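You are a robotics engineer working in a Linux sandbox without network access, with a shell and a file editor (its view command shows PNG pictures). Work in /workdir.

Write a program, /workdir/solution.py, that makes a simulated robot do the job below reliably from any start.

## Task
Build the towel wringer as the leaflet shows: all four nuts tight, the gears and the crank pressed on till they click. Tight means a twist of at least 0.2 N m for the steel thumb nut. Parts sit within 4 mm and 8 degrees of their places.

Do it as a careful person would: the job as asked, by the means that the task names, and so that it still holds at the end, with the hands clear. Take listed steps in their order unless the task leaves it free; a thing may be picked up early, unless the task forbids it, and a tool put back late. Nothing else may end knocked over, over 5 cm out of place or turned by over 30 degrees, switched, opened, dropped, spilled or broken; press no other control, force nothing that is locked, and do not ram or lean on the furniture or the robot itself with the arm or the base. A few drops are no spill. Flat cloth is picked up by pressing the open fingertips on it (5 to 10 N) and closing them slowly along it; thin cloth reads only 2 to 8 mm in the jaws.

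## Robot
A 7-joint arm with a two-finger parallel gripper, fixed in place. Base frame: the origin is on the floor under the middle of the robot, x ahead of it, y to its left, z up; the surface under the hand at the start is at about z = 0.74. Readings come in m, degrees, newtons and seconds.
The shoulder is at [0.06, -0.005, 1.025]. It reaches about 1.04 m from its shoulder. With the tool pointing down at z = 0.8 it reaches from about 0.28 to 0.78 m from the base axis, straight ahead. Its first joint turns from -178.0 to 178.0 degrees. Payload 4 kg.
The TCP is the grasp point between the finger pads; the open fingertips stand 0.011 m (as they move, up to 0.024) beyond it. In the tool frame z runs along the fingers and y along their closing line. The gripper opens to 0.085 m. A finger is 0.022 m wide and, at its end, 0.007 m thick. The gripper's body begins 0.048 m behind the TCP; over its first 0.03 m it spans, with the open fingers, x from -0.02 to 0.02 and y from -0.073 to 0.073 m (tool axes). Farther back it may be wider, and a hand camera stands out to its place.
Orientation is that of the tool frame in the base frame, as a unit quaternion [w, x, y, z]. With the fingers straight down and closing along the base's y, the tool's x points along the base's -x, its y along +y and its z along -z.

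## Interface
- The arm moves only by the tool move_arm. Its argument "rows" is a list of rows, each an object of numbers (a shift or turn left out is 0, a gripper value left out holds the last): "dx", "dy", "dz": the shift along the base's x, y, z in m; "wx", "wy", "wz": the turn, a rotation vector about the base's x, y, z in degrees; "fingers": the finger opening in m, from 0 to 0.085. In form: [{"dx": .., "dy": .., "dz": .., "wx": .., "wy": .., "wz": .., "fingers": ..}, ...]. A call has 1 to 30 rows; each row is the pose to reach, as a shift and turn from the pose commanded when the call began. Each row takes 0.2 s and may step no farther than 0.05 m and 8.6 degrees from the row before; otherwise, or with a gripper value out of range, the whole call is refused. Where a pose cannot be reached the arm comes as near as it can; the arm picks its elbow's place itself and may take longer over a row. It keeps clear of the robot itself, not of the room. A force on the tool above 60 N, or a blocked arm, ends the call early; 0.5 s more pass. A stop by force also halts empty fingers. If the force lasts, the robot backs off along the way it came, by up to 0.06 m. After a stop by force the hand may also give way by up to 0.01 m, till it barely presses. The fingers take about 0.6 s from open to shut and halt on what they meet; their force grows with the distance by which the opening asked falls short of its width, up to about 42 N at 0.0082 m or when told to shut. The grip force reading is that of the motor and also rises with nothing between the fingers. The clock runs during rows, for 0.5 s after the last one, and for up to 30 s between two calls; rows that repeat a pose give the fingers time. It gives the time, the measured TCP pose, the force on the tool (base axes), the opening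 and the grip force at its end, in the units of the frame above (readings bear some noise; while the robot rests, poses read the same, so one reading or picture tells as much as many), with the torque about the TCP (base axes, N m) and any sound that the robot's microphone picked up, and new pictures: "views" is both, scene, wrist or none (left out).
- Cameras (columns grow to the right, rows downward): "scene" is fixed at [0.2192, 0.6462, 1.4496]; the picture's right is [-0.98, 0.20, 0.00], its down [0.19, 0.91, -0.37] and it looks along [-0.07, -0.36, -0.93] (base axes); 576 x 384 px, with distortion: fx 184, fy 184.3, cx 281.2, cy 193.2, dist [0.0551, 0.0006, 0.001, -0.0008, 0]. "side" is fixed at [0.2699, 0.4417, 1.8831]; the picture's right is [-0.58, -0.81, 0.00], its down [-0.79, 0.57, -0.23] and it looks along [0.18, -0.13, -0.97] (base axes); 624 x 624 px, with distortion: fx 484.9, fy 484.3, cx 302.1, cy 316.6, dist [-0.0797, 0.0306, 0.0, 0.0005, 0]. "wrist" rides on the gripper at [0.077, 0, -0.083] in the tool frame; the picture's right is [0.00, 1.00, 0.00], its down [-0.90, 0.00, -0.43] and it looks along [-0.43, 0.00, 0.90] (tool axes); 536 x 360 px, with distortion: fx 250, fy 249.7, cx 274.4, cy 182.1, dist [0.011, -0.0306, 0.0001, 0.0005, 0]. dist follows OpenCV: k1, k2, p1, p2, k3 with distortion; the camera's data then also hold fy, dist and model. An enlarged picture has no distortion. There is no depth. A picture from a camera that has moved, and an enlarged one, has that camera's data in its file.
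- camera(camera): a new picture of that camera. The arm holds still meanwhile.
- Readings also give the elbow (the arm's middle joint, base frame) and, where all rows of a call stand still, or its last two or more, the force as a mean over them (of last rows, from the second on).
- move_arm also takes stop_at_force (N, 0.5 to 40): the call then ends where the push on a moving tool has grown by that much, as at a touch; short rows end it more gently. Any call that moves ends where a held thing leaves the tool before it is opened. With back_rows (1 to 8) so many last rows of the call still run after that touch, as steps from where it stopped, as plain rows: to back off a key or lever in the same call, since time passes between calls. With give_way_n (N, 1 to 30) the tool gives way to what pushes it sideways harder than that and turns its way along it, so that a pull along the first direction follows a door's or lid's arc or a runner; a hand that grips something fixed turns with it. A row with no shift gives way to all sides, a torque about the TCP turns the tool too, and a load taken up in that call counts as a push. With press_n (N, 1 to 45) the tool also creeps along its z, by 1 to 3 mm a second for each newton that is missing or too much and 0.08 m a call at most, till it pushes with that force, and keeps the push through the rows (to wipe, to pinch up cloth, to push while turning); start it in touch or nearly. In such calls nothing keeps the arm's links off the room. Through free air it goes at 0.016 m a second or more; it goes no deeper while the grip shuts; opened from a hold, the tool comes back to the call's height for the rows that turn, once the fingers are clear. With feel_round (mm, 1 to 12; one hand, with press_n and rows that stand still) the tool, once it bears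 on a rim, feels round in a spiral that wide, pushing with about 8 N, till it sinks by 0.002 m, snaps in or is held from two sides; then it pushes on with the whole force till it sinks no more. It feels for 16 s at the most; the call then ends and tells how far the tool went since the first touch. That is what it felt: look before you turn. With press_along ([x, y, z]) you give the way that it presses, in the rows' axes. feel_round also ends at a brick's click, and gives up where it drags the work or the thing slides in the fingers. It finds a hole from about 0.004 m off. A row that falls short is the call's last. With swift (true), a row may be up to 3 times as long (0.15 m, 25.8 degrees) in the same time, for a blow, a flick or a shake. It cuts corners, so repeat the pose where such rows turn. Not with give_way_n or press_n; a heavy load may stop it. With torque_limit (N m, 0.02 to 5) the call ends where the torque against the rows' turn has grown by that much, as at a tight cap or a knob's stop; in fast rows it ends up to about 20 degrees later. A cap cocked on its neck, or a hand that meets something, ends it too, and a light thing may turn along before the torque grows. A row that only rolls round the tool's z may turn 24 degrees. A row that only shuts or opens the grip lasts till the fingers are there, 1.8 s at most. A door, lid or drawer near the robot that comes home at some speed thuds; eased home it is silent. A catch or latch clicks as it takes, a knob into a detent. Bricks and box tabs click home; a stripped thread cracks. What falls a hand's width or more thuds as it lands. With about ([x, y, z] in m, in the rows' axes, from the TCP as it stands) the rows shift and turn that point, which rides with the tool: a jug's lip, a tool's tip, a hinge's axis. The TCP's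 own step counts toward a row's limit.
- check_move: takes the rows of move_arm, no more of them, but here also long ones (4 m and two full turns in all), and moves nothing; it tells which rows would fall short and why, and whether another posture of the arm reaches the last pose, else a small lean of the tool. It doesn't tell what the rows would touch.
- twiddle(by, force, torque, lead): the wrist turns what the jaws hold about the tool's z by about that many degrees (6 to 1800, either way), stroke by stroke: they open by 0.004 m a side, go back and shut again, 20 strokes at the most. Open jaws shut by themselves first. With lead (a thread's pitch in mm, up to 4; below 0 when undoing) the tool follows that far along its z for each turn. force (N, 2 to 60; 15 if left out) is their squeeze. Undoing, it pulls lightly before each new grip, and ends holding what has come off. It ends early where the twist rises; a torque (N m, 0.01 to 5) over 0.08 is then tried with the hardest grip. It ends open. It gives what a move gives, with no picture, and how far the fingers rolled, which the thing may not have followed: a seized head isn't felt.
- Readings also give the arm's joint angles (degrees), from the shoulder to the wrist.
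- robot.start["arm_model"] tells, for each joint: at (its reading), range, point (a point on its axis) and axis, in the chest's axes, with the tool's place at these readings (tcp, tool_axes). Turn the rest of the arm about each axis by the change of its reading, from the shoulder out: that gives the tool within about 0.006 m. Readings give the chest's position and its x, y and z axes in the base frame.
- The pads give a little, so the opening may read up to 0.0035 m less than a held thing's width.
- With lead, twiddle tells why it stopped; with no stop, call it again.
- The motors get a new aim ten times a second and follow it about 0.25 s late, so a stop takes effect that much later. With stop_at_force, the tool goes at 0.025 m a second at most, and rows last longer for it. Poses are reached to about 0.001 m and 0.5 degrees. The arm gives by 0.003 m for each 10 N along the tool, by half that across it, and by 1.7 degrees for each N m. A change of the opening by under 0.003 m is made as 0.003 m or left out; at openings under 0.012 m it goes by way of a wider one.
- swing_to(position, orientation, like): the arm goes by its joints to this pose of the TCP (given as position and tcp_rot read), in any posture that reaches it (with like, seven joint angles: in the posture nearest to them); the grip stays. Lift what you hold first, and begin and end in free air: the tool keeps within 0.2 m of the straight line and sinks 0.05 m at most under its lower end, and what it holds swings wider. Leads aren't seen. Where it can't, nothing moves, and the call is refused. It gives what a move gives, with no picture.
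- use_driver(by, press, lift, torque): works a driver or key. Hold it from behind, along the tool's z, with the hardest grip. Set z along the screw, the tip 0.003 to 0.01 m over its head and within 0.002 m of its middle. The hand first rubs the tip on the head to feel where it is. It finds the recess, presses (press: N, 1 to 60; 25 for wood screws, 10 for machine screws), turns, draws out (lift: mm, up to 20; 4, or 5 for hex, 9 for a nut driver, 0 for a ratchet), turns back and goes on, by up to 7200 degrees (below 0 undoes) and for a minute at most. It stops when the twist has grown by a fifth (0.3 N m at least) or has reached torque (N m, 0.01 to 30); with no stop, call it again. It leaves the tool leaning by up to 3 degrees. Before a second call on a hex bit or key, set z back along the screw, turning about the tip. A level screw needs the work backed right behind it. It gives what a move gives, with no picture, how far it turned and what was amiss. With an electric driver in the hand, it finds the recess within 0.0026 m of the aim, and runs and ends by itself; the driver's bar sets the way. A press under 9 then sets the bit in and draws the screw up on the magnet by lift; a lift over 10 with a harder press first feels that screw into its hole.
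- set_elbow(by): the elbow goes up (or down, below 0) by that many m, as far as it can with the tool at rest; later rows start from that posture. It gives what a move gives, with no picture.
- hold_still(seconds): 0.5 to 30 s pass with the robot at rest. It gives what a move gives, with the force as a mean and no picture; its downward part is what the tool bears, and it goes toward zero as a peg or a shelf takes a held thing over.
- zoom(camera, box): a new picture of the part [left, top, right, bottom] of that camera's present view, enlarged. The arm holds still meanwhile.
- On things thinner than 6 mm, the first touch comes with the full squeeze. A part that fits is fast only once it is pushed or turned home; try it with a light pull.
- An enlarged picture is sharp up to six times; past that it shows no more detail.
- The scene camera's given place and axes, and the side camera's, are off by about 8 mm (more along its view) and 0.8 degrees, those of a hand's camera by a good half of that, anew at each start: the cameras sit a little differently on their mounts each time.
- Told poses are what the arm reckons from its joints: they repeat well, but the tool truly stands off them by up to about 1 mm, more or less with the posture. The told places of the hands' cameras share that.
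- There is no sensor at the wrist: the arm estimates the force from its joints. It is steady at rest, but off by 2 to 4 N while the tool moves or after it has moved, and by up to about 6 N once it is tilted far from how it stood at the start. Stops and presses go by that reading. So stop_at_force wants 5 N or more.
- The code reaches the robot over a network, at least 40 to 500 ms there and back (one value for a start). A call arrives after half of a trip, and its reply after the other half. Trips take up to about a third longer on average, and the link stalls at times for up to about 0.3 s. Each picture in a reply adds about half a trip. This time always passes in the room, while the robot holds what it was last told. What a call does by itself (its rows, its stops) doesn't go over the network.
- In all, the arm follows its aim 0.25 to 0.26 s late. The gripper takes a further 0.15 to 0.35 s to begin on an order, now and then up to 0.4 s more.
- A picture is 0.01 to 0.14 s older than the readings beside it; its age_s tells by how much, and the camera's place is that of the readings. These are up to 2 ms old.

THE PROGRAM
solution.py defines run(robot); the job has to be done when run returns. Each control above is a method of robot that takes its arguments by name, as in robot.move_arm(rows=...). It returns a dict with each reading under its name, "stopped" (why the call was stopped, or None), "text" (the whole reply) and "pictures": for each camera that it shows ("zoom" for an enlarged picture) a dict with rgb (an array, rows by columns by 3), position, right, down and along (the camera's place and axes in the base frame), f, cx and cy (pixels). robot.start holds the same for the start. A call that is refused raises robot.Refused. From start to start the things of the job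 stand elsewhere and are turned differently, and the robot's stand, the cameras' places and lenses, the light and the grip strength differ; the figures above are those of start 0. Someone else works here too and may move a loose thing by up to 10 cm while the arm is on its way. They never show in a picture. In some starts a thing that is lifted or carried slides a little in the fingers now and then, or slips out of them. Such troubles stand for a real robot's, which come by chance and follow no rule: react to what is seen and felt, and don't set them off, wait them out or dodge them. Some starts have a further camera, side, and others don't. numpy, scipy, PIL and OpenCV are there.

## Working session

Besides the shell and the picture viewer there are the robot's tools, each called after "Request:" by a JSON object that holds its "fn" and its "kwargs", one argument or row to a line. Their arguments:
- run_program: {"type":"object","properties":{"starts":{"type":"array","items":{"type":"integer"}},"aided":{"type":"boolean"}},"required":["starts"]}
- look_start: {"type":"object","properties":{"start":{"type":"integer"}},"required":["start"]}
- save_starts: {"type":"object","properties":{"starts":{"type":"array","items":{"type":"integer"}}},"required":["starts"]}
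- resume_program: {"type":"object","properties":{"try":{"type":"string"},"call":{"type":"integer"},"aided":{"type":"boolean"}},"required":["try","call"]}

Start 0 reads:
time_s: 0.0
position: [0.4198, -0.1797, 1.1067]
tcp_rot: [0.0, -0.001, 1.0, 0.0]
wrist_force: [0.0, 0.0, 0.0]
torque: [0.0, 0.0, 0.0]
width: 0.0853
grasp_force: 0.0
joint angles: [-1.1, 12.8, 33.5, 82.4, -7.1, 86.9, -145.6]
elbow: [0.1571, -0.0079, 1.434]
chest position: [-0.0001, -0.0001, 1.0247]
chest axes: [[1.0, 0.0, 0.0], [0.0, 1.0, 0.0], [0.0, 0.0, 1.0]]
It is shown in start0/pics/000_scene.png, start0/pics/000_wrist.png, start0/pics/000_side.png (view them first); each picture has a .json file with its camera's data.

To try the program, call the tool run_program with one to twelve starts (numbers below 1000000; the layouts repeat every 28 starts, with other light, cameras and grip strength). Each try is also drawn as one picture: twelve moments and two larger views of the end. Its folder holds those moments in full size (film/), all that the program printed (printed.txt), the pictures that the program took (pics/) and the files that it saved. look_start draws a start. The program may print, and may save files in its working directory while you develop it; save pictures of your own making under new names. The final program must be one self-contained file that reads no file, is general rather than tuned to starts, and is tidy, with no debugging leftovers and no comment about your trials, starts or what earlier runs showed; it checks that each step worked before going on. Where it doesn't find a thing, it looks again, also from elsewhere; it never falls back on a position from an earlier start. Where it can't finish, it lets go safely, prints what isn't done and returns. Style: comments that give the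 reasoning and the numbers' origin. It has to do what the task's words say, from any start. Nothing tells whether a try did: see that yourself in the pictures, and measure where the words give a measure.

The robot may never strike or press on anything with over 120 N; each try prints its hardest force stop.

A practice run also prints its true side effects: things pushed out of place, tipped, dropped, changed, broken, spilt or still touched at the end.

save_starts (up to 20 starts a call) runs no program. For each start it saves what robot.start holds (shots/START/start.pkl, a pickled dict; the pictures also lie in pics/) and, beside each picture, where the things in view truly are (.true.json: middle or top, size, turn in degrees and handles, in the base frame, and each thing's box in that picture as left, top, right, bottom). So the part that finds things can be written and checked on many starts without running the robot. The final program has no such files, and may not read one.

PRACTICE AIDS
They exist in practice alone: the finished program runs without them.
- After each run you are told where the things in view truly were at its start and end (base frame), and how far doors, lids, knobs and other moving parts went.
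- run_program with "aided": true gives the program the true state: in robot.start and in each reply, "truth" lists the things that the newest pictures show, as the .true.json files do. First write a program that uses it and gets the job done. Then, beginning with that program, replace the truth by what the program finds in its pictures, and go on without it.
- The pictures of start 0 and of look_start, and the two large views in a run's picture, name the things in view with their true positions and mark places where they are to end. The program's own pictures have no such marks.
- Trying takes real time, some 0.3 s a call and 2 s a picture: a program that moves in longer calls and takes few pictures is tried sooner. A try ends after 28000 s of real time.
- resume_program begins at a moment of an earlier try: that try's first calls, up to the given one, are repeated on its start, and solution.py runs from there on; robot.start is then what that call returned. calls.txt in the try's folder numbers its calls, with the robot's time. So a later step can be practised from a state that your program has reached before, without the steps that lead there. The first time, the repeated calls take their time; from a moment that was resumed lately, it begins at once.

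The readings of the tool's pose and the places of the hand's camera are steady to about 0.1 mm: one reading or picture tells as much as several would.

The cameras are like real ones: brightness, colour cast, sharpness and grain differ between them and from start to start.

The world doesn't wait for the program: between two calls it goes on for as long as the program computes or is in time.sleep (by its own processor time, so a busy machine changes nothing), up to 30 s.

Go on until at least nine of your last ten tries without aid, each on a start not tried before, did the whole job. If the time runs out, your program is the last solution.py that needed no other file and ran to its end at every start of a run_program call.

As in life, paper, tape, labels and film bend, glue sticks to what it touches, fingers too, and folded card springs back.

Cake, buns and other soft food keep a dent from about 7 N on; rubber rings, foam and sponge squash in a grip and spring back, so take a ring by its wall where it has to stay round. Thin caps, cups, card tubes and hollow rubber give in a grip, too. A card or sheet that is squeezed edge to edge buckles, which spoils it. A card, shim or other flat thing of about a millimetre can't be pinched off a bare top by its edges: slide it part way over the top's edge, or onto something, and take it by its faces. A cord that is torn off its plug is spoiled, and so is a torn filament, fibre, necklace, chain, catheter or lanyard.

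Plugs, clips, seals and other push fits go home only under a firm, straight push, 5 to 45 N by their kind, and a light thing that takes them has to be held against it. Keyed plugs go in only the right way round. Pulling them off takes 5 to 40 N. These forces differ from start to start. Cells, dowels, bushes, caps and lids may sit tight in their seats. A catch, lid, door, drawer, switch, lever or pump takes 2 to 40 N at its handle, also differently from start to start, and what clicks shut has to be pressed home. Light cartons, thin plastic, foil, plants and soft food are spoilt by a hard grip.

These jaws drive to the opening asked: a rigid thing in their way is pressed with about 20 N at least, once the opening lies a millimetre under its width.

```bash
cd /workdir; ls -laR . | head -50; cat start0/pics/*.json; nproc; free -g
```

```text
.:
total 16
drwxr-xr-x  4 agent agent 4096 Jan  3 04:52 .
drwxr-xr-x 22 root  root  4096 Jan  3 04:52 ..
drwxr-xr-x  2 agent agent 4096 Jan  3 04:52 pics
drwxr-xr-x  3 agent agent 4096 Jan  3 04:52 start0

./pics:
total 8
drwxr-xr-x 2 agent agent 4096 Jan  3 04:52 .
drwxr-xr-x 4 agent agent 4096 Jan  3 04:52 ..

./start0:
total 12
drwxr-xr-x 3 agent agent 4096 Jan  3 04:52 .
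drwxr-xr-x 4 agent agent 4096 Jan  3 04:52 ..
drwxr-xr-x 2 agent agent 4096 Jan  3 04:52 pics

./start0/pics:
total 1140
drwxr-xr-x 2 agent agent   4096 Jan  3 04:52 .
drwxr-xr-x 3 agent agent   4096 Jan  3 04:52 ..
-rw-r--r-- 1 agent agent    275 Jan  1  1970 000_scene.json
-rw-r--r-- 1 agent agent 361146 Jan  1  1970 000_scene.png
-rw-r--r-- 1 agent agent    273 Jan  1  1970 000_side.json
-rw-r--r-- 1 agent agent 515730 Jan  1  1970 000_side.png
-rw-r--r-- 1 agent agent    274 Jan  1  1970 000_wrist.json
-rw-r--r-- 1 agent agent 262316 Jan  1  1970 000_wrist.png
{"position": [0.2192, 0.6462, 1.4496], "right": [-0.9797, 0.2004, 0.0], "down": [0.1864, 0.9113, -0.3672], "along": [-0.0736, -0.3597, -0.9301], "f": 184.0, "cx": 281.2, "cy": 193.2, "fy": 184.3, "dist": [0.0551, 0.0006, 0.001, -0.0008, 0], "model": "radial", "age_s": 0.024}{"position": [0.2699, 0.4417, 1.8831], "right": [-0.582, -0.8132, 0.0], "down": [-0.7919, 0.5668, -0.2271], "along": [0.1847, -0.1322, -0.9739], "f": 484.9, "cx": 302.1, "cy": 316.6, "fy": 484.3, "dist": [-0.0797, 0.0306, 0.0, 0.0005, 0], "model": "radial", "age_s": 0.024}{"position": [0.3427, -0.1809, 1.1909], "right": [-0.0008, 1.0, -0.0003], "down": [0.9031, 0.0009, 0.4294], "along": [0.4294, 0.0001, -0.9031], "f": 250.0, "cx": 274.4, "cy": 182.1, "fy": 249.7, "dist": [0.011, -0.0306, 0.0001, 0.0005, 0], "model": "radial", "age_s": 0.033}2
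               total        used        free      shared  buff/cache   available
Mem:               3           0           3           0           0           3
Swap:              0           0           0
```

View /workdir/start0/pics/000_scene.png

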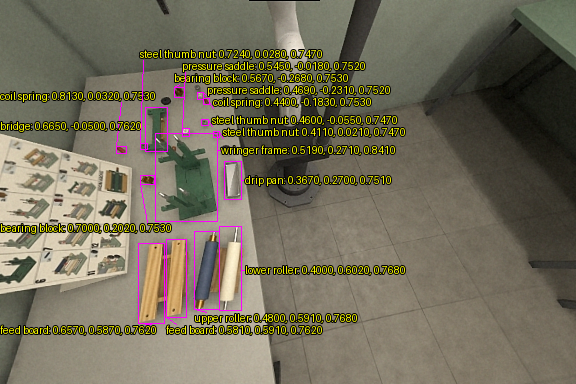

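View /workdir/start0/pics/000_wrist.png

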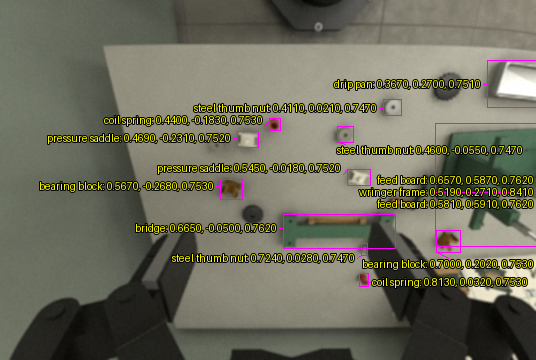

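View /workdir/start0/pics/000_side.png

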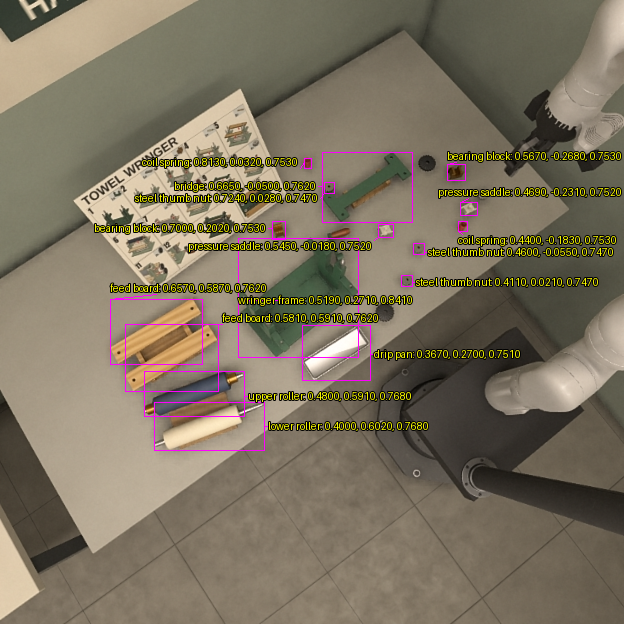

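Request:
{"fn": "save_starts", "kwargs": {
  "starts": [0,1,2,3,4,5,6,7,8,9,10,11,12,13,14,15,16,17,18,19]
}}

```text
shots/0: start.pkl, pics/000_scene.true.json, pics/000_wrist.true.json, pics/000_side.true.json
shots/1: start.pkl, pics/000_scene.true.json, pics/000_wrist.true.json, pics/000_side.true.json
shots/2: start.pkl, pics/000_scene.true.json, pics/000_wrist.true.json, pics/000_side.true.json
shots/3: start.pkl, pics/000_scene.true.json, pics/000_wrist.true.json, pics/000_side.true.json
shots/4: start.pkl, pics/000_scene.true.json, pics/000_wrist.true.json, pics/000_side.true.json
shots/5: start.pkl, pics/000_scene.true.json, pics/000_wrist.true.json, pics/000_side.true.json
shots/6: start.pkl, pics/000_scene.true.json, pics/000_wrist.true.json, pics/000_side.true.json
shots/7: start.pkl, pics/000_scene.true.json, pics/000_wrist.true.json, pics/000_side.true.json
shots/8: start.pkl, pics/000_scene.true.json, pics/000_wrist.true.json, pics/000_side.true.json
shots/9: start.pkl, pics/000_scene.true.json, pics/000_wrist.true.json, pics/000_side.true.json
shots/10: start.pkl, pics/000_scene.true.json, pics/000_wrist.true.json, pics/000_side.true.json
shots/11: start.pkl, pics/000_scene.true.json, pics/000_wrist.true.json, pics/000_side.true.json
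shots/12: start.pkl, pics/000_scene.true.json, pics/000_wrist.true.json, pics/000_side.true.json
shots/13: start.pkl, pics/000_scene.true.json, pics/000_wrist.true.json, pics/000_side.true.json
shots/14: start.pkl, pics/000_scene.true.json, pics/000_wrist.true.json, pics/000_side.true.json
shots/15: start.pkl, pics/000_scene.true.json, pics/000_wrist.true.json, pics/000_side.true.json
shots/16: start.pkl, pics/000_scene.true.json, pics/000_wrist.true.json, pics/000_side.true.json
shots/17: start.pkl, pics/000_scene.true.json, pics/000_wrist.true.json, pics/000_side.true.json
shots/18: start.pkl, pics/000_scene.true.json, pics/000_wrist.true.json, pics/000_side.true.json
shots/19: start.pkl, pics/000_scene.true.json, pics/000_wrist.true.json, pics/000_side.true.json
```

```bash
cd /workdir; ls -R shots | head -40; cat shots/0/pics/*side.true.json; python -c "
import pickle
d=pickle.load(open('shots/0/start.pkl','rb'))
for k,v in d.items():
    if k!='pictures': print(k,v)
print({k:list(v) for k,v in d['pictures'].items()})
"; python -V; pip list 2>/dev/null; which gcc g++ cc
```

```text
shots:
0
1
10
11
12
13
14
15
16
17
18
19
2
3
4
5
6
7
8
9

shots/0:
pics
start.pkl

shots/0/pics:
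000_scene.json
000_scene.png
000_scene.true.json
000_side.json
000_side.png
000_side.true.json
000_wrist.json
000_wrist.png
000_wrist.true.json

shots/1:
pics
start.pkl
{"time_s": 0.0, "things": [{"name": "wringer frame", "centre": [0.519, 0.271, 0.841], "size": [0.25, 0.17, 0.202], "yaw": -86.0, "tilt": 0, "foot_top_z": [0.74, 0.942], "box": [238, 238, 358, 357]}, {"name": "drip pan", "centre": [0.367, 0.27, 0.751], "size": [0.16, 0.055, 0.022], "yaw": -93.0, "tilt": 0, "foot_top_z": [0.74, 0.762], "box": [302, 325, 370, 380]}, {"name": "bearing block", "centre": [0.7, 0.202, 0.753], "size": [0.023, 0.034, 0.026], "yaw": -109.0, "tilt": 0, "foot_top_z": [0.74, 0.766], "box": [272, 221, 285, 239]}, {"name": "pressure saddle", "centre": [0.469, -0.231, 0.752], "size": [0.023, 0.034, 0.024], "yaw": -8.0, "tilt": 0, "foot_top_z": [0.74, 0.764], "box": [460, 202, 477, 215]}, {"name": "coil spring", "centre": [0.813, 0.032, 0.753], "size": [0.018, 0.018, 0.026], "yaw": -100.0, "tilt": 0, "foot_top_z": [0.74, 0.766], "box": [304, 158, 311, 168]}, {"name": "bearing block", "centre": [0.567, -0.268, 0.753], "size": [0.023, 0.034, 0.026], "yaw": 157.0, "tilt": 0, "foot_top_z": [0.74, 0.766], "box": [447, 164, 465, 180]}, {"name": "pressure saddle", "centre": [0.545, -0.018, 0.752], "size": [0.023, 0.034, 0.024], "yaw": -16.0, "tilt": 0, "foot_top_z": [0.74, 0.764], "box": [378, 224, 393, 237]}, {"name": "coil spring", "centre": [0.44, -0.183, 0.753], "size": [0.018, 0.018, 0.026], "yaw": 49.0, "tilt": 0, "foot_top_z": [0.74, 0.766], "box": [458, 221, 467, 231]}, {"name": "lower roller", "centre": [0.4, 0.602, 0.768], "size": [0.044, 0.044, 0.258], "yaw": 167.0, "tilt": 90, "foot_top_z": [0.745, 0.79], "box": [154, 402, 264, 450]}, {"name": "upper roller", "centre": [0.48, 0.591,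 0.768], "size": [0.044, 0.044, 0.238], "yaw": 166.0, "tilt": 90, "foot_top_z": [0.745, 0.79], "box": [144, 371, 244, 416]}, {"name": "feed board", "centre": [0.581, 0.591, 0.762], "size": [0.226, 0.044, 0.008], "yaw": -93.0, "tilt": 0, "foot_top_z": [0.758, 0.766], "box": [125, 324, 218, 391]}, {"name": "feed board", "centre": [0.657, 0.587, 0.762], "size": [0.226, 0.044, 0.008], "yaw": -93.0, "tilt": 0, "foot_top_z": [0.758, 0.766], "box": [110, 299, 202, 364]}, {"name": "bridge", "centre": [0.665, -0.05, 0.762], "size": [0.228, 0.08, 0.008], "yaw": -90.0, "tilt": 0, "foot_top_z": [0.758, 0.766], "box": [322, 152, 412, 222]}, {"name": "steel thumb nut", "centre": [0.46, -0.055, 0.747], "size": [0.026, 0.026, 0.015], "yaw": 31.0, "tilt": 0, "foot_top_z": [0.74, 0.755], "box": [413, 243, 424, 254]}, {"name": "steel thumb nut", "centre": [0.724, 0.028, 0.747], "size": [0.026, 0.026, 0.015], "yaw": 6.0, "tilt": 0, "foot_top_z": [0.74, 0.755], "box": [324, 182, 334, 193]}, {"name": "steel thumb nut", "centre": [0.411, 0.021, 0.747], "size": [0.026, 0.026, 0.015], "yaw": 117.0, "tilt": 0, "foot_top_z": [0.74, 0.755], "box": [401, 275, 412, 286]}]}stopped None
text time_s: 0.0
position: [0.4198, -0.1797, 1.1067]
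tcp_rot: [0.0, -0.001, 1.0, 0.0]
wrist_force: [0.0, 0.0, 0.0]
torque: [0.0, 0.0, 0.0]
width: 0.0853
grasp_force: 0.0
joint angles: [-1.1, 12.8, 33.5, 82.4, -7.1, 86.9, -145.6]
elbow: [0.1571, -0.0079, 1.434]
chest position: [-0.0001, -0.0001, 1.0247]
chest axes: [[1.0, 0.0, 0.0], [0.0, 1.0, 0.0], [0.0, 0.0, 1.0]]
time_s 0.0
position [0.4198, -0.1797, 1.1067]
tcp_rot [0.0, -0.001, 1.0, 0.0]
wrist_force [0.0, 0.0, 0.0]
torque [0.0, 0.0, 0.0]
width 0.0853
grasp_force 0.0
joint angles [-1.1, 12.8, 33.5, 82.4, -7.1, 86.9, -145.6]
elbow [0.1571, -0.0079, 1.434]
chest position [-0.0001, -0.0001, 1.0247]
chest axes [[1.0, 0.0, 0.0], [0.0, 1.0, 0.0], [0.0, 0.0, 1.0]]
arm_model {'at': [-1.12, 12.83, 33.54, 82.41, -7.09, 86.88, -145.55], 'range': [[-175.0, 175.0], [-126.0, 126.0], [-175.0, 175.0], [2.0, 145.0], [-175.0, 175.0], [-117.0, 117.0], [-175.0, 175.0]], 'point': [[0.06, 0.0, -0.1284], [0.0599, -0.0054, 0.0], [0.1065, -0.0127, 0.2051], [0.1567, -0.0083, 0.4095], [0.332, -0.1206, 0.3973], [0.4194, -0.1802, 0.3915], [0.4196, -0.1799, 0.2241]], 'axis': [[0.0, 0.0, 1.0], [0.0195, 0.9998, 0.0], [-0.222, 0.0043, -0.975], [0.5549, 0.8229, -0.1227], [-0.8241, 0.5638, 0.0546], [0.5647, 0.8253, 0.0006], [-0.0002, -0.0006, 1.0]], 'slides': [False, False, False, False, False, False, False], 'tcp': [0.4196, -0.1798, 0.082], 'tool_axes': [[-1.0, -0.0011, -0.0002], [-0.0011, 1.0, 0.0006], [0.0002, 0.0006, -1.0]]}
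{'scene': ['position', 'right', 'down', 'along', 'f', 'cx', 'cy', 'fy', 'dist', 'model', 'age_s', 'rgb'], 'wrist': ['position', 'right', 'down', 'along', 'f', 'cx', 'cy', 'fy', 'dist', 'model', 'age_s', 'rgb'], 'side': ['position', 'right', 'down', 'along', 'f', 'cx', 'cy', 'fy', 'dist', 'model', 'age_s', 'rgb']}
Python 3.13.15which: no gcc in (/usr/local/sbin:/usr/local/bin:/usr/sbin:/usr/bin:/sbin:/bin)
which: no g++ in (/usr/local/sbin:/usr/local/bin:/usr/sbin:/usr/bin:/sbin:/bin)
which: no cc in (/usr/local/sbin:/usr/local/bin:/usr/sbin:/usr/bin:/sbin:/bin)
```

Request:
{"fn": "save_starts", "kwargs": {
  "starts": [20,21,22,23,24,25,26,27,28,29,30,31,32,33,34,35,36,37,38,39]
}}

```text
shots/20: start.pkl, pics/000_scene.true.json, pics/000_wrist.true.json, pics/000_side.true.json
shots/21: start.pkl, pics/000_scene.true.json, pics/000_wrist.true.json, pics/000_side.true.json
shots/22: start.pkl, pics/000_scene.true.json, pics/000_wrist.true.json, pics/000_side.true.json
shots/23: start.pkl, pics/000_scene.true.json, pics/000_wrist.true.json, pics/000_side.true.json
shots/24: start.pkl, pics/000_scene.true.json, pics/000_wrist.true.json, pics/000_side.true.json
shots/25: start.pkl, pics/000_scene.true.json, pics/000_wrist.true.json, pics/000_side.true.json
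shots/26: start.pkl, pics/000_scene.true.json, pics/000_wrist.true.json, pics/000_side.true.json
shots/27: start.pkl, pics/000_scene.true.json, pics/000_wrist.true.json, pics/000_side.true.json
shots/28: start.pkl, pics/000_scene.true.json, pics/000_wrist.true.json, pics/000_side.true.json
shots/29: start.pkl, pics/000_scene.true.json, pics/000_wrist.true.json, pics/000_side.true.json
shots/30: start.pkl, pics/000_scene.true.json, pics/000_wrist.true.json, pics/000_side.true.json
shots/31: start.pkl, pics/000_scene.true.json, pics/000_wrist.true.json, pics/000_side.true.json
shots/32: start.pkl, pics/000_scene.true.json, pics/000_wrist.true.json, pics/000_side.true.json
shots/33: start.pkl, pics/000_scene.true.json, pics/000_wrist.true.json, pics/000_side.true.json
shots/34: start.pkl, pics/000_scene.true.json, pics/000_wrist.true.json, pics/000_side.true.json
shots/35: start.pkl, pics/000_scene.true.json, pics/000_wrist.true.json, pics/000_side.true.json
shots/36: start.pkl, pics/000_scene.true.json, pics/000_wrist.true.json, pics/000_side.true.json
shots/37: start.pkl, pics/000_scene.true.json, pics/000_wrist.true.json, pics/000_side.true.json
shots/38: start.pkl, pics/000_scene.true.json, pics/000_wrist.true.json, pics/000_side.true.json
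shots/39: start.pkl, pics/000_scene.true.json, pics/000_wrist.true.json, pics/000_side.true.json
```

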